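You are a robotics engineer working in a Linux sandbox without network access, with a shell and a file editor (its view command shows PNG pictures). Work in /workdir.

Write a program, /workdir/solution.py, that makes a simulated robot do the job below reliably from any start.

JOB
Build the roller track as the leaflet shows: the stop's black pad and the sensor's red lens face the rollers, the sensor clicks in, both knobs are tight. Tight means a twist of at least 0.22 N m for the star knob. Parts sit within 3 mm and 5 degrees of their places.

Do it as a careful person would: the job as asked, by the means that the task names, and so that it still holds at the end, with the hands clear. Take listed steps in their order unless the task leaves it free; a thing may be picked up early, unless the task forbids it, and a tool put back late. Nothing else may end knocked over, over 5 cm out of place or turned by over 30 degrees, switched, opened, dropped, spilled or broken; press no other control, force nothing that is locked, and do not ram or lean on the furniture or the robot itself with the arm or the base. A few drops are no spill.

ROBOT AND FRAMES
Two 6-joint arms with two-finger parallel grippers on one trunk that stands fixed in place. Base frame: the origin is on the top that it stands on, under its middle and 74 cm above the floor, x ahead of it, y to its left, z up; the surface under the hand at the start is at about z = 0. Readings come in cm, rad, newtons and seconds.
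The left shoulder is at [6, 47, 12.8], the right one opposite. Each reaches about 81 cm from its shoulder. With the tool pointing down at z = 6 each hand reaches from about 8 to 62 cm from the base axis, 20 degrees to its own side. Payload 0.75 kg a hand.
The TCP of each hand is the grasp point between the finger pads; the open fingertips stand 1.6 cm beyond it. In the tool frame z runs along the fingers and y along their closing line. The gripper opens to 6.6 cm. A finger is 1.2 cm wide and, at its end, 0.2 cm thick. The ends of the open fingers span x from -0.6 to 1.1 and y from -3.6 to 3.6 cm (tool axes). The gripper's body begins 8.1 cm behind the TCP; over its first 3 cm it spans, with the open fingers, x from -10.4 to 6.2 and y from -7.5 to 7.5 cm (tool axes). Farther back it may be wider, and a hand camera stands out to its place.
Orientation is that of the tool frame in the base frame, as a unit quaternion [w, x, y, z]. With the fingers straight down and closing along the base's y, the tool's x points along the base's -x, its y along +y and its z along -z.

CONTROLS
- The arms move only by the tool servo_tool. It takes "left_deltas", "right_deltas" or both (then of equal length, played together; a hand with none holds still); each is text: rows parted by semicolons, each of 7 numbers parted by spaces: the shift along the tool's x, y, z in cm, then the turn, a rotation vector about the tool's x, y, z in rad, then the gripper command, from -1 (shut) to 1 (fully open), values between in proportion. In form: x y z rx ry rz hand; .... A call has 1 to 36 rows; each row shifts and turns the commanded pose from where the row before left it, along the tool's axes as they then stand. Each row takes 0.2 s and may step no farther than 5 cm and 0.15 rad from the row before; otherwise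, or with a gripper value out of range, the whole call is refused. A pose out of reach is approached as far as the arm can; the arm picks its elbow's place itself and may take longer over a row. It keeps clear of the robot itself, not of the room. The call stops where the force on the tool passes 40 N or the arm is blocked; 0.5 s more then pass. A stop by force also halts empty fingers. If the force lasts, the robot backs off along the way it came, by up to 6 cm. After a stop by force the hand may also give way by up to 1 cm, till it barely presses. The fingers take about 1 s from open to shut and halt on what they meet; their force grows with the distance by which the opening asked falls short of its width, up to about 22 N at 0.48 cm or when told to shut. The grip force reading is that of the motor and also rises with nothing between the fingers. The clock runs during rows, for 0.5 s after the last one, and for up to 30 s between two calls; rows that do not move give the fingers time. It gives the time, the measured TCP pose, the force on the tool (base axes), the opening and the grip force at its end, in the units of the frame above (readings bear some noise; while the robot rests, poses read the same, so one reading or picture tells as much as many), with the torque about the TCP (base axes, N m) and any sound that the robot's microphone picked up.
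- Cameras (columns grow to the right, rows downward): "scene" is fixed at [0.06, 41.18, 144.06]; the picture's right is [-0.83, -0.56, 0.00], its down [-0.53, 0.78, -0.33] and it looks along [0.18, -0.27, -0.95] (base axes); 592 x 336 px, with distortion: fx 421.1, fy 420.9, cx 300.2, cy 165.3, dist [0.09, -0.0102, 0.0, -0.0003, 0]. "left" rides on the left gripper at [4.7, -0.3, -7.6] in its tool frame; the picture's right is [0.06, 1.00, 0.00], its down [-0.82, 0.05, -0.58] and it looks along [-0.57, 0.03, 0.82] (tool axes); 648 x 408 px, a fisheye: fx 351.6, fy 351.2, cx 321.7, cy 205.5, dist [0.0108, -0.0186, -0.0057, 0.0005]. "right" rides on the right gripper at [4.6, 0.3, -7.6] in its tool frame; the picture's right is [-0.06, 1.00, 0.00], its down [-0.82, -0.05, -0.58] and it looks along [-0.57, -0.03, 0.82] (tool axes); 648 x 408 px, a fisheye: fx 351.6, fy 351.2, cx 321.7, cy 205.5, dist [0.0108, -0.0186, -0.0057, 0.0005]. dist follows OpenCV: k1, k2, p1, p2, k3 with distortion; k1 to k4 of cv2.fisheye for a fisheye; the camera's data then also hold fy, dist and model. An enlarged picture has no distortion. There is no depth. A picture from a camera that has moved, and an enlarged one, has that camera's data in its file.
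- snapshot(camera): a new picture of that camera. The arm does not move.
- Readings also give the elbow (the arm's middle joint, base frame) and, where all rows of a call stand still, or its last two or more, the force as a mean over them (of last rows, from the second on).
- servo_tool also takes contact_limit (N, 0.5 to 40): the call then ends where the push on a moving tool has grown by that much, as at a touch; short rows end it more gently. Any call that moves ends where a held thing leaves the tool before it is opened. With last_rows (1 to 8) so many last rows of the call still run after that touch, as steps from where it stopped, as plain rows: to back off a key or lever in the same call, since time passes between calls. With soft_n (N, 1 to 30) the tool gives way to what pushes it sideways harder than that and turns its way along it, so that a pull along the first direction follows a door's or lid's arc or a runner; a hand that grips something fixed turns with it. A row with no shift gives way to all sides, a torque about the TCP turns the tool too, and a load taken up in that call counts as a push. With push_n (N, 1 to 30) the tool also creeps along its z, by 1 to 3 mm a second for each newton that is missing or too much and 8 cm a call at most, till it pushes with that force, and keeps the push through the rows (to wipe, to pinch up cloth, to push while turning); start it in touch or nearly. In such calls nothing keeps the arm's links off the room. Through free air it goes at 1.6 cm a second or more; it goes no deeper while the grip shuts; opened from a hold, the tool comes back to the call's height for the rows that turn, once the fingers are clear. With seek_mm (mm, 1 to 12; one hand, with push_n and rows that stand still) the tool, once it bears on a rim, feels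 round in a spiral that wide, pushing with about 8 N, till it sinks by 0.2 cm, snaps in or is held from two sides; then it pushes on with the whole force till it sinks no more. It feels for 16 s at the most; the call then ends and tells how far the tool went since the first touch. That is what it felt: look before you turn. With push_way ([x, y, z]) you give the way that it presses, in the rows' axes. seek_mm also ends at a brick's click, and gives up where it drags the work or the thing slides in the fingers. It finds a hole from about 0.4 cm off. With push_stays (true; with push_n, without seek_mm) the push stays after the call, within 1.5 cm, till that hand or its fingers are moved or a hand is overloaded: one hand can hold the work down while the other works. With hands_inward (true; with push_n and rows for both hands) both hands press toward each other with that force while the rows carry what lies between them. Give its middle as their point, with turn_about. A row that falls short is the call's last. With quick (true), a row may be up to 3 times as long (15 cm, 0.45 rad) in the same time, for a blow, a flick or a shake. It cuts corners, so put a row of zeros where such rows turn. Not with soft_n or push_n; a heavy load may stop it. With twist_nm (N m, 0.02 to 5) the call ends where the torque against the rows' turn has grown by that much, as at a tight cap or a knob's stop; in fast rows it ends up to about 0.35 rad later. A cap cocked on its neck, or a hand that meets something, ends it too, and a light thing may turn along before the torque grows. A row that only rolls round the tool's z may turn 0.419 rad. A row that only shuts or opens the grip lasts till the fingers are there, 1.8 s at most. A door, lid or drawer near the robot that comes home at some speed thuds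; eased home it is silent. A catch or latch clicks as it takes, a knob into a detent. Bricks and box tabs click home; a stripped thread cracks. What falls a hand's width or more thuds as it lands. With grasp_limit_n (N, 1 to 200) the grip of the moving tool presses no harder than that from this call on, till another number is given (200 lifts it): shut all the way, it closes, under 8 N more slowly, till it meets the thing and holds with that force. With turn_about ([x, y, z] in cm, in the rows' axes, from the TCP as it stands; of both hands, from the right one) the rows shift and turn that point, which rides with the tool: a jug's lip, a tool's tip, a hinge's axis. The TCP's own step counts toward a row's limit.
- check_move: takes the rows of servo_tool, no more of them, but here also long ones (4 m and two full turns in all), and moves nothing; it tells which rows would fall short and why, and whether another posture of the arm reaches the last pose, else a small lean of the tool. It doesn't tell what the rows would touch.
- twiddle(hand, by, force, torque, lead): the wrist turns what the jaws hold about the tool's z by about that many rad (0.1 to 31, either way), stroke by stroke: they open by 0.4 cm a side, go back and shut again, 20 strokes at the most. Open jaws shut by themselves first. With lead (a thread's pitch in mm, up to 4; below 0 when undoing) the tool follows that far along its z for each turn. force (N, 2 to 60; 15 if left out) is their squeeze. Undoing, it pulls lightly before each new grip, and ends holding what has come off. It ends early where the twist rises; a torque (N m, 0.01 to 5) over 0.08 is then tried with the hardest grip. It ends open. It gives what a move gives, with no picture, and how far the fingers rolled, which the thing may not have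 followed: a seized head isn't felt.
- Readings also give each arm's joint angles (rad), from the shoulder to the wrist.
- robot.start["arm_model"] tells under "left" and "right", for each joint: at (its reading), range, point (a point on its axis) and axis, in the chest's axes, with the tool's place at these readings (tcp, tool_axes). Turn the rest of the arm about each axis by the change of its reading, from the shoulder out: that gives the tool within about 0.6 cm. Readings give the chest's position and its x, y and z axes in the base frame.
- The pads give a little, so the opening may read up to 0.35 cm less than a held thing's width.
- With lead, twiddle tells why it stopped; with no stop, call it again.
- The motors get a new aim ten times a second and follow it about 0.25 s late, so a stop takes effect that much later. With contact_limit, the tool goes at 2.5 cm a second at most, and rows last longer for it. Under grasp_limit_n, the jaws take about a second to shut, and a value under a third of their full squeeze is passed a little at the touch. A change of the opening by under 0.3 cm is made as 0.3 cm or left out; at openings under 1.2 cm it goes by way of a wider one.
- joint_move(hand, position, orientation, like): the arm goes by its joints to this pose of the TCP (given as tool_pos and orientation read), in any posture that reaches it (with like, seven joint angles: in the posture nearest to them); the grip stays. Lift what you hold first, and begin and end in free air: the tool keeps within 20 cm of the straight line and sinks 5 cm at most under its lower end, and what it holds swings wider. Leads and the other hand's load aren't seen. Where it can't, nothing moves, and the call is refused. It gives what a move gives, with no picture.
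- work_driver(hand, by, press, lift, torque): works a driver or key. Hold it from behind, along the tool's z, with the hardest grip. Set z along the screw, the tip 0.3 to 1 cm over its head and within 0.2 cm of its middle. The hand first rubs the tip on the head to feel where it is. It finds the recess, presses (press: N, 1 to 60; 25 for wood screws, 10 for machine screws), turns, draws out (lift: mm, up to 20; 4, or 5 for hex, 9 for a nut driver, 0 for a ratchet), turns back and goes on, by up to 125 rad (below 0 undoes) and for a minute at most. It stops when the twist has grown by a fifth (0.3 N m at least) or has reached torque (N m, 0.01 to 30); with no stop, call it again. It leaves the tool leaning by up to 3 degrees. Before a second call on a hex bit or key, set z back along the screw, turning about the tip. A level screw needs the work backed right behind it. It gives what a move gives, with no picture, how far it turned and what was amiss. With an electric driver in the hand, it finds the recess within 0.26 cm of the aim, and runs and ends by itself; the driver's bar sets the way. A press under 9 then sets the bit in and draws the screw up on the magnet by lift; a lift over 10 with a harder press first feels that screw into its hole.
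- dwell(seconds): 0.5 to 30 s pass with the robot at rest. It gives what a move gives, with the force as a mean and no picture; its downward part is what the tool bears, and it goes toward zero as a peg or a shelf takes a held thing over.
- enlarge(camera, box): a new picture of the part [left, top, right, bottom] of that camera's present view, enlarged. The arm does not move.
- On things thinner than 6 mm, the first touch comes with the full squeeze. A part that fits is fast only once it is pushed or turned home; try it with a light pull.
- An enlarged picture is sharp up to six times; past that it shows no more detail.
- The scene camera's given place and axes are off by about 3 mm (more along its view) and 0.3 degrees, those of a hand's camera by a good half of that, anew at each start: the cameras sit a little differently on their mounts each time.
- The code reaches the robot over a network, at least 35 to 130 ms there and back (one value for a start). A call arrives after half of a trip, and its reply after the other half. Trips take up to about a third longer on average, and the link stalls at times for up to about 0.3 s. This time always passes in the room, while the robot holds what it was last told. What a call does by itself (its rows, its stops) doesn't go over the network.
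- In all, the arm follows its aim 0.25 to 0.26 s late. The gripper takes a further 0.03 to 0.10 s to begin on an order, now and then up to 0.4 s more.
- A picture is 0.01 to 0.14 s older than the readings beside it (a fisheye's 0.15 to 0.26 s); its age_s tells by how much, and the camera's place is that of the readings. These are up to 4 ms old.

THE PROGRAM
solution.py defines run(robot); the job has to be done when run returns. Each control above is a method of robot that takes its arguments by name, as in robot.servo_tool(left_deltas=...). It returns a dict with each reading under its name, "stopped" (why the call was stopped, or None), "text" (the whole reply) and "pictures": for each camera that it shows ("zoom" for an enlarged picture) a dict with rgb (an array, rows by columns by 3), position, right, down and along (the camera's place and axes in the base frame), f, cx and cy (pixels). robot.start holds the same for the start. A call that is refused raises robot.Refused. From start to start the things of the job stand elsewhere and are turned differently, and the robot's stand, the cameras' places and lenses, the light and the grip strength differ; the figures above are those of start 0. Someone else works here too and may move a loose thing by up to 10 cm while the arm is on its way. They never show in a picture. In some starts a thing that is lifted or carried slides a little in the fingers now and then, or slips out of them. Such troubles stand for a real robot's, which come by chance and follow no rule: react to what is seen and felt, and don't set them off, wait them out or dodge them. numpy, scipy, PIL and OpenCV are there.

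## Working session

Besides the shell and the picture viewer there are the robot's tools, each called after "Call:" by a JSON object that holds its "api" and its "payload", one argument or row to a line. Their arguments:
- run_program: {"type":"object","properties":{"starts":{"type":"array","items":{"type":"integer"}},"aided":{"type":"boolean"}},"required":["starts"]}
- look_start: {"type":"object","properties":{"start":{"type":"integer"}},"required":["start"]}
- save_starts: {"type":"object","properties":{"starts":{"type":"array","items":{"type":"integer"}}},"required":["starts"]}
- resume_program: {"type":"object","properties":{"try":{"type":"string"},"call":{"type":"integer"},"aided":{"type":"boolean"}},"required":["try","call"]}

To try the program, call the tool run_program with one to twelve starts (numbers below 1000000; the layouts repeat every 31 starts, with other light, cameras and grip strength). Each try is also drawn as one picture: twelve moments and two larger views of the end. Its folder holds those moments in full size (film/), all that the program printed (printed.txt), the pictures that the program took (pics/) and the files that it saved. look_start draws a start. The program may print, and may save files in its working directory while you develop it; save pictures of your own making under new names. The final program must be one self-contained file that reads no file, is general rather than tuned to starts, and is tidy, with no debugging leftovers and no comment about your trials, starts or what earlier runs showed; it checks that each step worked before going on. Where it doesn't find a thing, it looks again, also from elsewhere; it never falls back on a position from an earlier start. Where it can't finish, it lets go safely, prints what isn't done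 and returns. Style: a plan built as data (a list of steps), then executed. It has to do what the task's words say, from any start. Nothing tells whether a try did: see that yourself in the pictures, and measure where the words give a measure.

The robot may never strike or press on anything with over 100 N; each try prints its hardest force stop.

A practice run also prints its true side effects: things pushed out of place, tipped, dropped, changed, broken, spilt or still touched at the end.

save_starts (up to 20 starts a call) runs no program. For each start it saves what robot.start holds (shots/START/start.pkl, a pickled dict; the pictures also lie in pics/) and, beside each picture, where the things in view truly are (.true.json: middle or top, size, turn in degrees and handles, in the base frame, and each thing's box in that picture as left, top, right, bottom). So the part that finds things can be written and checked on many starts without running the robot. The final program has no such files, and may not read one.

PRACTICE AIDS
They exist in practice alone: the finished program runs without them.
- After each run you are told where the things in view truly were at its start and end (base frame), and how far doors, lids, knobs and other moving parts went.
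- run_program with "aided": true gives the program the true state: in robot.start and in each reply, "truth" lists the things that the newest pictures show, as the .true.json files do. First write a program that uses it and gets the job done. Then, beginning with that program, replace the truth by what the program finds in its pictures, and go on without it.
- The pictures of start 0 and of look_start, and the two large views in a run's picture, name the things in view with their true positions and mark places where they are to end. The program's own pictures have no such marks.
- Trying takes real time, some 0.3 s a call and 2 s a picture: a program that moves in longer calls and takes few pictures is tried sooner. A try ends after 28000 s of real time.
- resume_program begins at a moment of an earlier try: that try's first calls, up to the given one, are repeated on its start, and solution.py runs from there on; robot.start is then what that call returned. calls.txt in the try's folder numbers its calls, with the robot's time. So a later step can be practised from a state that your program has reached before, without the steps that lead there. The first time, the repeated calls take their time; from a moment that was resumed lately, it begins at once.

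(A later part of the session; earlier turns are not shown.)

```bash
cd /workdir; ls; ls runs 2>/dev/null | tail -5; wc -l src/*.py; cat src/f_cell.py
```

```text
__pycache__
dev
moves.pkl
pics
runs
shots
solution.py
src
start0
042_start26
042_start27
042_start28
042_start29
042_start30
   249 src/a_geometry.py
   236 src/b_parts.py
   337 src/c_vision.py
   132 src/d_belief.py
   274 src/e_arm.py
   424 src/f_cell.py
   127 src/g_planner.py
   410 src/h_skills.py
   109 src/z_plan.py
  2298 total
# --------------------------------------------------------------------------------------
# The work cell: looking, finding things, and getting about
# --------------------------------------------------------------------------------------

KIT = [FRAME, CRADLE, CRADLE, *[BRAKE] * 2, *[STEEL] * 4, LEAFLET, BENCH, GUIDE, GUIDE, STOP, SENSOR, KNOB, KNOB]
ANYWHERE = (6, -72), (76, 72)
STRETCHES = {FRAME: ((10, -28), (52, 28)), LEAFLET: ((50, -30), (85, 30)), BENCH: ((62, -95), (100, -50))}
SHAKE = np.diag(np.r_[np.full(3, 0.02), np.full(3, 0.04 * DEG)] ** 2)      # of a camera, from picture to picture
SIGHT = rot_y(-22 * DEG) @ UP       # a line of sight of the hand's camera that the fingers leave free

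HEIGHTS = (0, 1.5, 3, 4.5, 6)       # at which a fallen part is looked for

Sighting = collections.namedtuple("Sighting", "score shown match belief")
Guess = collections.namedtuple("Guess", "place covariance score shown met", defaults=(0, 0, 0))


class Cell:
    def __init__(self, robot):
        self.robot, self.belief, self.resting = robot, Belief(), True
        self.arms = [Arm(name, self.belief, self.call, robot.start) for name in SIDES]
        self.scene = Camera(self.belief, "scene", robot.start["pictures"]["scene"])
        self.things = [Thing(self.belief, kind) for kind in KIT]
        self.frame, self.sounds = self.things[0], ""

    def call(self, name, **arguments):
        try:
            reply = getattr(self.robot, name)(**arguments)
        except self.robot.Refused as refusal:
            raise Setback(f"{name} was refused: {refusal}") from refusal
        DEV.called(self, name, arguments, reply)  #D
        if "left_tool_pos" in reply:
            self.resting = name == "dwell"
            self.sounds += "".join(line for line in reply["text"].splitlines() if line.startswith("heard"))
            for arm in self.arms:
                arm.update(reply)
        return reply

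    def other(self, arm):
        return self.arms[1 - self.arms.index(arm)]

    def standing(self, without=()):
        """The things that have been found and are not in a hand."""
        return [t for t in self.things if t.found and t.base not in self.arms and t not in without]

    def missing(self):
        return [t for t in self.things if t.local is None]

    def obstacles(self, without=()):
        return [(TOP, pose()), (TRUNK, pose())] + [t.body for t in self.standing(without)]

    # Looking

    def picture(self, camera, around=None):
        """A new view from the camera; given points in the room, the part around them, enlarged."""
        if not self.resting:
            self.call("dwell", seconds=0.5)
        if around is None:
            return View(self.call("snapshot", camera=camera.name)["pictures"][camera.name], camera)
        size, pixels = camera.lens.size, camera.lens.project(around)
        half = np.clip(np.ptp(pixels, axis=0) / 2 + 12, size / 12, size / 2)
        middle = np.clip((pixels.max(0) + pixels.min(0)) / 2, half, size - half)
        corners = [int(value) for value in np.r_[middle - half, middle + half]]
        return View(self.call("enlarge", camera=camera.name, box=corners)["pictures"]["zoom"], camera)

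    def all_round(self, arm, thing):
        """Views of a thing that is near a hand: from that hand, from above and from the other hand."""
        around = np.vstack([self.outline([thing]), thing.centre + box((-4, 4), (-4, 4), (-2,))])
        return [self.picture(arm.camera)] + [self.picture(far, around) for far in (self.scene, self.other(arm).camera)]

    def blockers(self, camera, without=(), own_fingers=True):
        """All that may hide something from the camera."""
        bodies = [t.body for t in self.things if t.found and t not in without and t.kind is not BENCH]
        bodies += [(TRUNK, pose())] + [body for arm in self.arms if arm is not camera.base for body in arm.bodies()]
        return bodies + [(shape, camera.pose @ T) for shape, T in camera.riders if own_fingers]

    def in_sight(self, view, points, without=()):
        return view.shows(points) & ~hidden(points, view.camera.pose[:3, 3], self.blockers(view.camera, without))

    def fit(self, view, things):
        camera = view.camera
        slopes = np.vstack([node.slopes() for node in [camera] + things])
        spread = slopes @ self.belief.covariance @ slopes.T
        spread[:6, :6] += SHAKE
        others = self.blockers(camera, things, own_fingers=False)
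        return Fit(view, camera.pose, [t.body for t in things], spread, others, camera.riders), slopes

    def learn(self, views, things, guesses=3):
        """Corrects the belief by one view after another, leaving out the things that do not fit in each."""
        score, shown, met = 0, [], []
        for view in views:
            fit, slopes = self.fit(view, things)
            score += fit.solve(guesses).score
            shown, met = shown + [fit.shown], met + [fit.shown * fit.match]
            DEV.fitted(self, view.camera, things, fit, "w" * (guesses > 3))  #D
            seen = [t for t, match, length in zip(things, fit.match, fit.shown) if length > 5 and match >= 0.5]
            if 0 < len(seen) < (fit.shown > 5).sum():
                fit, slopes = self.fit(view, seen)
                fit.solve(8)
            if seen:
                self.belief.absorb(fit, slopes)
        return Sighting(score, np.sum(shown, axis=0), np.sum(met, axis=0) / np.sum(shown, axis=0), self.belief.save())

    def measure(self, views, things, strays=()):
        """Learns from the things that the views show. Returns those, and those that are clearly gone.

        `strays` pairs things with how far they may have been moved; that is believed only where it
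        fits all the views together clearly better.
        """
        before, best = self.belief.save(), self.learn(views, things)
        for thing, spread in strays:
            k = things.index(thing)
            for order in [views, views[::-1]][:len(views)]:
                if best.match[k] < 0.8 and best.shown[k] > 20:
                    self.belief.restore(before)
                    thing.loosen(spread)
                    wide = self.learn(order, things, 8)
                    DEV.log("stray?", thing.kind.name, "%.2f -> %.2f, %.1f -> %.1f" % (best.match[k], wide.match[k], best.score, wide.score))  #D
                    if (wide.match[k] > max(best.match[k] + 0.08, 0.65)
                            and wide.score > best.score + 10 + 0.06 * best.shown[k]):
                        DEV.log("STRAY", thing.kind.name, "%.2f -> %.2f, %.1f -> %.1f" % (best.match[k], wide.match[k], best.score, wide.score))  #D
                        best = wide
        self.belief.restore(best.belief)
        return ([t for t, match, shown in zip(things, best.match, best.shown) if shown > 5 and match >= 0.5],
                [t for t, match, shown in zip(things, best.match, best.shown) if shown > 40 and match < 0.3])

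    def sort_out(self, view, thing):
        """Settles which way round a thing lies, and returns the fit of that way."""
        fits = []
        for mix_up in [pose()] + thing.kind.mix_ups:
            fit, _ = self.fit(view, [thing])
            fit.start[1], fit.root = fit.start[1] @ mix_up, block_diag(np.eye(6), adjoint(inverse(mix_up))) @ fit.root
            fits.append((fit.solve(), mix_up))
        fit, mix_up = max(fits, key=lambda pair: pair[0].score)
        if len(fits) > 1: DEV.log("sort", thing.kind.name, ["%.1f/%.2f" % (f.score, f.match[0]) for f, _ in fits])  #D
        thing.turn(mix_up)
        return fit

    def track(self):
        """The frame, and those of the parts on it whose edges tell well where it is."""
        return [self.frame] + [t for t in self.things if t.fitted and t.kind in (STOP, GUIDE)]

    def outline(self, things):
        return np.vstack([apply(t.pose, t.kind.skin) for t in things])

    # Finding

    def bench_colour(self, view):
        points = box(range(8, 70, 3), range(-60, 61, 3), (0,))
        points = points[self.in_sight(view, points)]
        return np.median(view.colours(view.project(points)), axis=0) if len(points) else np.full(3, 100.0)

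    def roller_sort(self, view, roller):
        """Tells by its brightness which sort a roller is; None if too little of it shows."""
        core = apply(roller.pose, roller.kind.core)
        core = core[self.in_sight(view, core, [roller])]
        if len(core) < 10:
            return None
        shade = (np.median(view.colours(view.project(core))[:, 1]) + 10) / (self.bench_colour(view)[1] + 10)
        DEV.log("shade %.2f" % shade)  #D
        return STEEL if shade > 0.62 else BRAKE

    def tinted(self, fit, kind, bench):
        """Whether a fair part of a thing has its kind's colour, there where a fit has it."""
        camera, place = fit.poses
        colours = fit.view.colours(fit.view.pixels(apply(inverse(camera) @ place, kind.core)))
        DEV.log("tinted %.2f" % np.percentile(likeness(colours, bench, kind.tint), 85), kind.name)  #D
        return np.percentile(likeness(colours, bench, kind.tint), 85) > 0.3

    def sweep(self, view, kind, stretch, rests, heights, count, least=0.38):
        """Yields promising poses of a thing of the kind, each with the doubt about it."""
        placings = [flat(0, 0, yaw * DEG, height) @ rest for rest in rests for height in heights for yaw in kind.yaws]
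        fallen, degrees = len(heights) > 1, min(40 / kind.shape.radius, 12)
        for merit, place in Sweep(view, *stretch, self.blockers(view.camera)).best(kind, placings, count):
            DEV.log("sweep", view.camera.name, kind.name, "%.2f" % merit, place[:3, 3])  #D
            if merit > (least if kind.tint else 0.2):
                yield place, on_bench(0.8, degrees) + fallen * np.r_[0, 0, 0.8, np.full(2, max(degrees, 6) * DEG), 0]

    def candidates(self, view, kind, stretch, fallen):
        """Yields places where a thing of the kind may be: a pose, the doubt about it, and the base it is given on."""
        if kind in ROLLERS:
            for cradle, bed in itertools.product([t for t in self.standing() if t.kind is CRADLE], CRADLE_BEDS):
                yield bed, np.r_[0.08, 0.3, 0.03, 0.003, 0, 0.008], cradle
        if fallen or kind not in ROLLERS:
            ways = (kind.rests, HEIGHTS) if fallen else (kind.rests[:1], HEIGHTS[:1])
            stretch = stretch or STRETCHES.get(kind, ANYWHERE)
            for place, spread in self.sweep(view, kind, stretch, *ways, 4 + 2 * fallen):
                yield place, spread, None

    def is_free(self, thing, margin):
        """Whether a thing's middle lies outside everything else, but for the margin."""
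        return distance(apply(thing.pose, thing.kind.core), self.obstacles([thing])).min() > -margin

    def is_likely(self, view, thing, eager):
        """Whether there is room for a thing where it is supposed to be, and enough of it would show in the view."""
        fellows = [thing.base] + [t for t in self.things if t.base is thing.base] if thing.base else [thing]
        shown = self.in_sight(view, self.outline(fellows[:1]), fellows).mean()
        return (self.is_free(thing, 0.5 * eager) and shown >= 0.55 - 0.2 * eager
                and (thing.kind not in ROLLERS or self.roller_sort(view, thing) is thing.kind))

    def confirm(self, view, thing, bench, eager):
        """Tells whether a view has a thing's edges and colour about where it is supposed to be, and learns from it."""
        fit, solid = self.sort_out(view, thing), thing.kind.tint
        if fit.match[0] < 0.72 - 0.1 * eager or fit.shown[0] < 12 or solid and not self.tinted(fit, thing.kind, bench):
            DEV.fitted(self, view.camera, [thing], fit, "no")  #D
            return False
        return thing in self.measure([view], [thing])[0] and (eager or not solid or self.is_free(thing, 0.2))

    def seek(self, view, things, stretch=None, eager=False):
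        """Looks in a view for things whose places are unknown, and makes sure of each in an enlarged picture.

        An eager look asks for less, and allows for parts that have fallen.
        """
        zoom, bench = None, self.bench_colour(view)
        for kind in dict.fromkeys(t.kind for t in things if not t.found):
            wanted = [t for t in things if t.kind is kind and not t.found]
            for place, spread, base in self.candidates(view, kind, stretch, eager and bool(kind.grasps)):
                thing = wanted[0]
                thing.put(place, spread, base)
                likely, outline = not kind.tint or self.is_likely(view, thing, eager), self.outline([base or thing])
                if likely and kind.tint and not (zoom and zoom.shows(outline, 12).all()):
                    zoom = self.picture(view.camera, outline)
                if likely and self.confirm(zoom if kind.tint else view, thing, bench, eager):
                    wanted.remove(thing)
                else:
                    thing.lose()
                if not wanted:
                    break

    def vantages(self, targets):
        """Yields the scene camera, then in turns a hand's camera over a target and the scene camera again."""
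        for arm in self.arms:
            self.park(arm)
        yield self.scene
        for x, y in targets:
            for arm in self.arms:
                self.park(self.other(arm))
                self.view_from(arm, np.array([x, y * arm.side, 0]), 44, pitch=-10)
                yield from (arm.camera, self.scene)

    def search(self, things, targets=((32, 31), (50, 32), (52, 8), (32, 48), (30, 5))):
        """Looks from one place after another till the things are found; the second time round it asks for less."""
        for eager in (False, True):
            for camera in self.vantages(targets):
                sought = [t for t in things if not t.found]
                self.seek(self.picture(camera), sought, eager=eager)
                for glimpsed in [t for t in sought if eager and t.found and t.kind.grasps]:
                    self.look_around(glimpsed, glimpsed.centre)
                if all(t.found for t in things):
                    return
        DEV.log("NOT FOUND", [t.kind.name for t in things if not t.found])  #D

    # Getting about

    def clearance(self, arm, tools, gap, without=(), loaded=True, far=8.5):
        """How much room the arm, the hand and what it holds have at each of the poses."""
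        tools, (points, radii) = np.array(tools), hand_balls(gap)
        if arm.held and loaded:
            points = np.vstack([points, apply(arm.held.local, arm.held.kind.skin)])
        radii = np.r_[radii, np.zeros(len(points) - len(radii)), np.full(6, 6.0)]
        bodies = self.obstacles(without) + (self.other(arm).bodies() if loaded else [])
        return (distance(np.hstack([apply(tools, points), arm.balls(tools)]), bodies, far) - radii).min(axis=1)

    def travel(self, arm, goal):
        """Takes the hand to a pose by the lowest way that keeps clear of everything."""
        if not np.isfinite(arm.strain(goal)):
            raise Setback(f"the {arm.name} hand cannot get there")
        if not arm.aim_known:
            arm.take_aim()
        routes, limits = [], (LOWEST + arm.offsets, HIGHEST + arm.offsets)
        for height, stretch in ((0, 0), (8, 59), (12, 59), (16, 58), (20, 56), (12, 53), (24, 52), (24, 45), (30, 50)):
            vias = [arm.within_reach(raised(T, max(height - T[2, 3], 0)), stretch) for T in (arm.pose, goal) if height]
            vias = [forward(arm.side, np.clip(arm.joints(T), *limits)) for T in vias]
            stations = [arm.pose] + [T @ nudge(arm.bend) for T in vias] + [goal]
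            legs = [arm.leg(a, b) for a, b in zip(stations, stations[1:]) if np.abs(a - b).max() > 1e-3 or b is goal]
            tools = np.array([forward(arm.side, q) for q in np.vstack(legs)]) @ nudge(arm.bend)
            room, tips = self.clearance(arm, tools, arm.opening or arm.gap), apply(tools, box((-8, 8), (0,), (0,)))
            gone = np.r_[0, np.cumsum(np.linalg.norm(np.diff(tips, axis=0), axis=2).max(axis=1))]
            needed = np.minimum(np.minimum(room[0] + 0.2 * gone, room[-1] + 0.2 * (gone[-1] - gone)) - 0.15, 2)
            least = np.minimum(np.minimum(room[0] + 0.02 * gone, room[-1] + 0.02 * (gone[-1] - gone)) - 0.15, 0.5)
            routes.append(((room - least).min() >= 0, (room - needed).min(), legs))
            if routes[-1][1] >= 0:
                break
        passable, _, legs = max(routes, key=lambda route: route[:2])
        DEV.log("travel", arm.name, goal[:3, 3], "routes", np.array([r[1] for r in routes]), "%.2f %.2f" % (room[0], room[-1]))  #D
        if not passable:
            raise Setback(f"the {arm.name} hand has no clear way")
        arm.swing(legs)

    def hover(self, arm, tool, back=0.0, up=0.0):
        """Takes the hand about so far back from a pose and so far above it. Tells whether there was room."""
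        for share in (1, 0.8, 1.3, 0.6, 1.7, 0.4, 0.2):
            goal = arm.within_reach(raised(tool @ pose((0, 0, -back * share)), up * share))
            if np.isfinite(arm.strain(goal)) and self.clearance(arm, [goal], arm.opening or arm.gap)[0] > 0.4:
                self.travel(arm, goal)
                return True
        return False

    def view_from(self, arm, target, away, yaw=0, pitch=0):
        """Brings the hand's camera about so far from a point, facing it, and tells whether there was room.

        Its yaw counts from straight outward.
        """
        outward = np.arctan2(*(target - shoulder(arm.side))[1::-1])
        choices = np.array(list(itertools.product(range(-120, 121, 20), range(-20, 41, 10), (1, 0.8, 1.25))))
        tools = []
        for aside, tilt, scale in choices:
            R = rot_z(outward + aside * DEG) @ rot_y(-tilt * DEG) @ DOWN
            tools.append(pose(target - R @ (away * scale * SIGHT + arm.camera.local[:3, 3]), R))
        costs = 0.2 * arm.strain(np.array(tools)) + (((choices - (yaw, pitch, 1)) / (40, 15, 0.15)) ** 2).sum(1)
        for k in np.argsort(costs)[:min(np.isfinite(costs).sum(), 60)]:
            if self.clearance(arm, [tools[k]], WIDE)[0] > 2:
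                self.travel(arm, tools[k])
                return True
        return False

    def park(self, arm):
        """Takes the hand out of the way, with its camera facing the middle of the bench."""
        place = pose((33, 45 * arm.side, 22), rot_z(-arm.side * 92 * DEG) @ rot_y(-10 * DEG) @ DOWN)
        if np.abs(arm.joints(place) - arm.q).max() > 0.15:
            self.travel(arm, place)

    def find_frame(self):
        if not self.frame.found:
            self.search([self.frame], ((30, 0), (26, 6), (34, -6)))
        if not self.frame.found:
            raise Setback("the frame is not to be seen")

    def survey(self):
        """Finds the frame, learns the arms' errors by looking at it from several sides, and finds the rest."""
        self.find_frame()
        for arm in self.arms:
            for away, yaw, pitch in ((38, 0, -10), (28, 70, 0), (28, -70, 0), (24, 0, 10)):
                self.view_from(arm, self.frame.centre, away, yaw, pitch)
                view = self.picture(arm.camera)
                if yaw > 0:
                    self.sort_out(view, self.frame)
                self.measure([view], [self.frame])
            self.park(arm)
        self.measure([self.picture(self.scene, self.outline([self.frame]))], [self.frame])
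        self.search(self.missing())

    def miss(self, thing):
        """Notes that a thing is no longer where it was."""
        for lost in [t for t in self.things if t.found and t.base is thing and thing is not self.frame] + [thing]:
            lost.last, lost.turned = lost.centre, 0.0
            lost.lose()

    def weigh(self, view, thing, guess):
        """A guess at a thing's pose, corrected by one more view."""
        thing.put(guess.place, np.zeros(6))
        self.belief.fade(thing.span, 1, guess.covariance)
        fit = self.fit(view, [thing])[0].solve()
        thing.lose()
        return Guess(fit.poses[1], fit.covariance[6:, 6:], guess.score + fit.score,
                     guess.shown + fit.shown[0], guess.met + fit.shown[0] * fit.match[0])

    def guess(self, view, thing, place, spread):
        """Guesses at a thing's pose: one for each way round that it may lie at a place."""
        for mix_up in [pose()] + thing.kind.mix_ups:
            thing.put(place @ mix_up, spread)
            yield self.weigh(view, thing, Guess(thing.pose, self.belief.covariance[thing.span, thing.span].copy()))

    def examine(self, arm, thing):
        """Settles how a part lies that has been glimpsed, by weighing all that it could be from three sides."""
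        kind, glimpse, centre, guesses, views = thing.kind, thing.pose, thing.centre, [], 0
        around = np.vstack([self.outline([thing]), centre + box(*[(-3, 3)] * 3)])
        stretch = centre[:2] - 4, centre[:2] + 4
        thing.lose()
        for yaw, pitch in ((0, -10), (70, 20), (-70, 20), (0, 35), (120, 10), (-120, 10)):
            if views == 3 or not self.view_from(arm, centre, 20 + kind.shape.radius, yaw, pitch):
                continue
            view = self.picture(arm.camera, around)
            if self.in_sight(view, apply(glimpse, kind.skin)).mean() < 0.4:
                continue
            places = [] if guesses else [(glimpse, on_bench(0.3, 2))] + [
                found for rest in kind.rests for found in self.sweep(view, kind, stretch, [rest], HEIGHTS, 1)]
            guesses = [self.weigh(view, thing, guess) for guess in guesses]
            guesses += [guess for found in places for guess in self.guess(view, thing, *found)]
            guesses, views = sorted(guesses, key=lambda guess: -guess.score)[:12], views + 1
            DEV.guessed(self, view, thing, guesses)  #D
        for guess in guesses if views > 1 else ():
            if guess.met > 0.65 * guess.shown and self.believe(thing, guess.place):
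                return

    def believe(self, thing, place):
        """Takes a part to lie at a place, if it touches something there and is not inside it. Tells whether it does."""
        kind, others = thing.kind, self.obstacles()
        room, inner = (distance(apply(place, points), others).min() for points in (kind.shape.at, kind.core))
        if not -0.6 < room < 0.8 or inner < -0.3:
            return False
        thing.put(place, on_bench(0.3, 2) + np.r_[0, 0, 0.2, 0.015, 0.015, 0])
        thing.fallen = [max(kind.rests, key=lambda rest: rest[2, :3] @ place[2, :3])]
        level = thing.level(thing.fallen[0])
        alone = distance(apply(level, kind.shape.at), others[1:]).min() > 0
        if (np.abs(apply(level, kind.skin) - self.outline([thing])).max() < (0.75 if alone else 0.45)
                and level[2, :3] @ place[2, :3] > np.cos(5 * DEG)):
            thing.put(level, on_bench(0.3, 2))
        return True

    def look_around(self, thing, place):
        """Looks for a thing near a place, from one side after another; even a good likeness is worth examining."""
        kind, stretch = thing.kind, (place[:2] - 18, place[:2] + 18)
        for arm in sorted(self.arms, key=lambda a: np.linalg.norm(shoulder(a.side) - place)):
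            self.park(self.other(arm))
            arm.set_opening(0 if arm.held else WIDE)
            for away, yaw, pitch in ((32, 0, -10), (26, 70, 10), (26, -70, 10)):
                if not thing.found and self.view_from(arm, place * (1, 1, 0), away, yaw, pitch):
                    view = self.picture(arm.camera)
                    self.seek(view, [thing], stretch, eager=True)
                    if kind.grasps and not thing.found:
                        for likeliest in self.sweep(view, kind, stretch, kind.rests, HEIGHTS, 1, 0.62):
                            thing.put(*likeliest)
                if thing.found and kind.grasps:
                    self.examine(arm, thing)
                if thing.found:
                    return

    def look_for_lost(self):
        """Looks for what has got lost: first near where it was last, then everywhere."""
        for thing in [t for t in self.things if t.last is not None]:
            self.look_around(thing, thing.last)
            if not thing.found:
                self.search([thing])
            thing.last = None
```

```bash
cd /workdir; cat src/g_planner.py src/z_plan.py
```

```text
# --------------------------------------------------------------------------------------
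# Choosing the hand, the grasp, and where to set a part down if it has to be taken anew
# --------------------------------------------------------------------------------------

SLACK = 1.5         # how much wider than a part the fingers open around it
REGRASP = 9.0       # the cost of setting a part down and taking it again


class Transfer:
    """One carry of a part: by which arm, in which grasp, from what opening, and to which pose (None for its seat).

    Where that pose is in the air, `then` is the carry by which the other arm takes over.
    """

    def __init__(self, arm, grasp, slack, spot, then=None):
        self.arm, self.grasp, self.spot, self.then = arm, grasp, spot, then
        self.opening = min(grasp.width + slack, WIDE)


def free_places(bodies, apart):
    """Points on the bench, so far apart, that have room around them."""
    places, chosen = box(np.arange(11, 62, 1.0), np.arange(-48, 49, 1.0), (0.6,)), []
    room = distance(places, bodies)
    while room.max() > 3.2:
        chosen.append(places[room.argmax()] * (1, 1, 0))
        room[np.linalg.norm(places - chosen[-1], axis=1) < apart] = 0
    return chosen


def free_spots(cell, thing):
    """Poses in which the thing could rest on the bench, and a cost for how cramped each is."""
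    kind, others = thing.kind, cell.obstacles([thing])[1:] + [(BENCH_FRONT, pose())]
    chosen = free_places(others, 4 if kind.shape.radius < 5 else 2)
    spots = np.array([shifted(kind.stands + all_ways(thing.fallen, 30), place) for place in chosen]).reshape(-1, 4, 4)
    room = distance(apply(spots, kind.skin[:16 if kind.shape.radius < 5 else 50]), others, 5).min(axis=1)
    return spots[room > 1.5], 6 / room[room > 1.5]


def plan_transfer(cell, thing, seat):
    """The first carry of the cheapest chain of carries that brings the thing to its seat, if there is one."""
    kind, holder = thing.kind, thing.base if thing.base in cell.arms else None
    goals = np.array([cell.frame.pose @ seat.pose @ twin for twin in kind.twins])
    options = [(arm, grasp) for arm in cell.arms for grasp in kind.grasps]
    if holder:
        options.append((holder, Grasp(inverse(thing.local), holder.gap, 0, holder.grasp.askew)))

    def cheapest(spots, cramped, most, slack=SLACK, least=0.08):
        places = np.concatenate([[thing.pose], goals, spots])
        is_goal = (np.arange(len(places)) > 0) & (np.arange(len(places)) <= len(goals))
        lifts = np.where(is_goal, seat.way[0][2, 3] + 0.2, 2.5)[:, None] * UP
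        steepest, costs = np.where(is_goal, seat.lean, 60 * DEG), np.full((len(places), len(options)), np.inf)
        for k, (arm, grasp) in enumerate(options):
            fit = (-places[:, 2, :3] @ grasp.pose[:3, 2] > np.cos(steepest)) & ~(is_goal & grasp.askew)
            tools, tried = places[fit] @ grasp.pose, [g for a, g in thing.failed if a is arm]
            costs[fit, k] = np.maximum(arm.strain(tools), arm.strain(shifted(tools, lifts[fit]))) + grasp.cost
            costs[0, k] += 5 * sum(np.abs(g.pose - grasp.pose)[:3, :3].max() < 0.45 for g in tried)
        if holder:
            costs[0] = np.inf
            costs[0, -1] = 0
        stay = np.r_[np.inf, np.full(len(goals), np.inf), REGRASP + cramped]
        unchecked = np.isfinite(costs)
        unchecked[0] &= not holder
        while True:
            values = [np.where(is_goal, 0, np.inf)]
            onward = [(costs + values[0][:, None]).min(axis=0)]
            for _ in range(3 if len(spots) else 0):
                values.append(np.where(is_goal, 0, stay + (costs + onward[-1]).min(axis=1)))
                onward.append((costs + values[-1][:, None]).min(axis=0))
            if not (costs[0] + onward[-1]).min() < most:
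                return None
            chain, at = [], 0
            while not is_goal[at]:
                k = (costs[at] + onward.pop()).argmin()
                chain += [(at, k), ((costs[:, k] + values.pop()).argmin(), k)]
                at = chain[-1][0]
            for k in {k for at, k in chain if unchecked[at, k]}:
                (arm, grasp), index = options[k], np.flatnonzero(unchecked[:, k])
                for back in (0, 2.5):
                    tools = places[index] @ grasp.pose @ pose((0, 0, -back))
                    room = cell.clearance(arm, tools, grasp.width + slack, [thing], loaded=False, far=6.5)
                    clear = room > np.where((index == 0) | (grasp not in kind.grasps), least, 0.08)
                    costs[index[~clear], k], index = np.inf, index[clear]
                unchecked[:, k] = False
            if all(np.isfinite(costs[link]) for link in chain):
                at, k = chain[1]
                DEV.log("plan", kind.name, [(options[k][0].name, int(k), "%.0f" % costs[at, k], places[at][:2, 3].round().tolist()) for at, k in chain])  #D
                return Transfer(*options[k], slack, None if is_goal[at] else places[at])

    direct = cheapest(np.zeros((0, 4, 4)), np.zeros(0), REGRASP)
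    if direct:
        return direct
    # Where the part lies cramped, the fingers open less and may brush its neighbours.
    spots = free_spots(cell, thing)
    return cheapest(*spots, np.inf) or cheapest(*spots, np.inf, 0.6, 0) or cheapest(*spots, np.inf, 0.6, -0.3)


def plan_handover(cell, thing):
    """The carry that holds a part, which has fallen over, half upright for the other hand to take, if there is one."""
    upright = [g for g in thing.kind.grasps if g.cost == 0 and g.pose[2, 2] < -0.999]
    best, transfer = np.inf, None
    for arm, grasp, slack in itertools.product(cell.arms, thing.kind.passes, (SLACK, 0.6)):
        tools = np.array([thing.pose @ grasp.pose @ pose((0, 0, -back)) for back in (0, 2.5)])
        room = cell.clearance(arm, tools, min(grasp.width + slack, WIDE), [thing], loaded=False).min()
        first = arm.strain(tools).max() + 5 / slack + 5 * thing.failed.count((arm, grasp)) if room > 0 else np.inf
        half_up = pose(rotation=turn(unit(np.cross(grasp.pose[:3, 2], -UP)) * np.pi / 4))
        spots = shifted(all_ways([half_up], 15), (30, 0, 16))
        for second in upright:
            costs = first + arm.strain(spots @ grasp.pose) + cell.other(arm).strain(spots @ second.pose)
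            if costs.min() < best:
                best, then = costs.min(), Transfer(cell.other(arm), second, SLACK, None)
                transfer = Transfer(arm, grasp, slack, spots[costs.argmin()], then)
    return transfer


def way_down(cell, arm):
    """A pose of the tool, leaning as it does now, that has what it holds just over a free part of the bench."""
    thing, others = arm.held, cell.obstacles()[1:] + [(BENCH_FRONT, pose())]
    points = np.vstack([apply(thing.local, thing.kind.shape.corners), hand_balls(arm.gap + SLACK)[0]])
    level = shifted(arm.pose, -thing.centre)
    level = raised(level, 0.15 - apply(level, points)[:, 2].min())
    tools = np.concatenate([shifted(all_ways([level], 30), place) for place in free_places(others, 3)])
    room = distance(apply(tools @ thing.local, thing.kind.skin[:30]), others, 5).min(axis=1)
    costs = np.where(room > 1, arm.strain(tools) + 20 / np.maximum(room, 1), np.inf)
    for k in np.argsort(costs)[:min(np.isfinite(costs).sum(), 300)]:
        if cell.clearance(arm, [raised(tools[k], 1.2)], arm.gap + SLACK)[0] > 0.08:
            return tools[k]
    raise Setback(f"there is no place to set down the {thing.kind.name}")
# --------------------------------------------------------------------------------------
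# The plan, in the leaflet's order
# --------------------------------------------------------------------------------------

Step = collections.namedtuple("Step", "name kind skill seat")

# The stop's tongue has hardly any play between the sides. So one end goes down first, well inside
# its side, and is drawn against it; then the other end follows.
TONGUE_IN = [over(3.4, 0.3, 3), over(2.3, 0.3, 3), over(1.15, 0.3, 3), over(1.15, -0.3, 3), over(0.5, -0.3)]

PLAN = [
    *[Step(f"{kind.name} in slot {k + 1}", kind, lay_in, Seat(pose((SLOTS[k], 0, 3.4)), [over(1.55), over(0.35)], 0.15))
      for k, kind in enumerate([STEEL] * 4 + [BRAKE] * 2)],
    Step("end stop in its slot", STOP, lay_in, Seat(pose((16.3, 0, 1.45)), TONGUE_IN, 0.09)),
    Step("sensor clicked in", SENSOR, click_in, Seat(pose((13.7, 14.1, 2.2)), [over(1.7), over(0.5)], 0.09)),
    *[Step(f"guide rail {k + 1} on its pins", GUIDE, lay_in,
           Seat(pose((0, y, SIDE_TOP)), [over(2.8), over(1.6), over(0.5)], 0.08))
      for k, y in enumerate((SIDE_Y, -SIDE_Y))],
    *[Step(f"star knob {k + 1} tight", KNOB, screw_on,
           Seat(pose((0, y, 5.67)), [over(1.25), over(0.35)], 0.06, lean=8 * DEG, roll=240 * DEG))
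      for k, y in enumerate((SIDE_Y, -SIDE_Y))],
]
TRIES = 12


def part_for(cell, step):
    """The part to use in a step: the one in a hand or on the frame, else the nearest that has not given trouble."""
    parts = [t for t in cell.things if t.kind is step.kind and not t.fitted]
    if not any(t.found for t in parts):
        cell.search(parts)
    if not any(t.found for t in parts):
        raise Setback(f"no {step.kind.name} is to be seen")
    seat = (cell.frame.pose @ step.seat.pose)[:3, 3]
    return min([t for t in parts if t.found],
               key=lambda t: (t.base not in cell.arms + [cell.frame], t.tries // 3, np.linalg.norm(t.centre - seat)))


def back_off(cell, arm):
    """Takes a step back or up: the first on which the hand's room gets no tighter, else the roomiest."""
    inward = shifted(arm.pose, unit(shoulder(arm.side) - arm.pose[:3, 3]) + UP)
    ways = [arm.pose @ pose((0, 0, -2))] * (not arm.held) + [raised(arm.pose, 2), inward]
    ways = [arm.within_reach(way) for way in ways]
    room, *rooms = cell.clearance(arm, [arm.pose] + ways, arm.gap, loaded=False)
    arm.line(ways[np.minimum(rooms, min(room, 0.5) - 0.1).argmax()], 0.5, free=False)


def recover(cell):
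    """Gets the hands into free air after a setback, and notes what has fallen."""
    for arm in cell.arms:
        if arm.held and arm.gap < 0.5:
            cell.miss(arm.held)
            arm.held = None
        if not arm.held and not arm.opening:
            arm.set_opening(min(arm.gap + SLACK, WIDE))
        for _ in range(4):
            if cell.clearance(arm, [arm.pose], arm.gap)[0] < 1:
                back_off(cell, arm)


def attempt(cell, name, action):
    """Tries an action again and again, recovering in between. Tells whether it got done."""
    for count in range(TRIES):
        DEV.log("==== STEP", name, count)  #D
        DEV.checkpoint(cell)  #D
        try:
            if count:
                recover(cell)
            action()
            return True
        except Exception as trouble:        # whatever it is, the hands must not be left holding something
            print(f"{name}: {trouble if isinstance(trouble, Setback) else repr(trouble)}")
            DEV.setback(trouble)  #D
    return False


def carry_out(cell, step):
    cell.look_for_lost()
    cell.find_frame()
    part = part_for(cell, step)
    part.tries += 1
    check_seated(cell, step.skill(cell, part, step.seat), part, step.seat)
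    part.put(part.level(over(step.seat.pose[2, 3])), on_bench(0.04, 0.2), cell.frame)
    part.fitted = True


def finish(cell):
    """Sets down whatever is still held, and takes the hands clear."""
    recover(cell)
    for arm in cell.arms:
        if arm.held:
            put_aside(cell, arm)
    for arm in cell.arms:
        cell.park(arm)


def run(robot):
    cell, steps = Cell(robot), list(PLAN)  #F
    cell, steps = DEV.restore(robot) or Cell(robot), [PLAN[k] for k in DEV.opt.get("steps", range(12))]  #D
    if "resume" in DEV.opt or attempt(cell, "survey", cell.survey):  #D
    if attempt(cell, "survey", cell.survey):  #F
        DEV.state(cell)  #D
        if DEV.opt.get("recover"): recover(cell)  #D
        while steps and attempt(cell, steps[0].name, functools.partial(carry_out, cell, steps[0])):
            steps.pop(0)
    DEV.untwist(cell)  #D
    if not attempt(cell, "hands clear", functools.partial(finish, cell)):
        print("Not done: hands clear")
    print("Not done: " + ", ".join(step.name for step in steps) if steps else "The roller track is built.")
    DEV.state(cell)  #D
```

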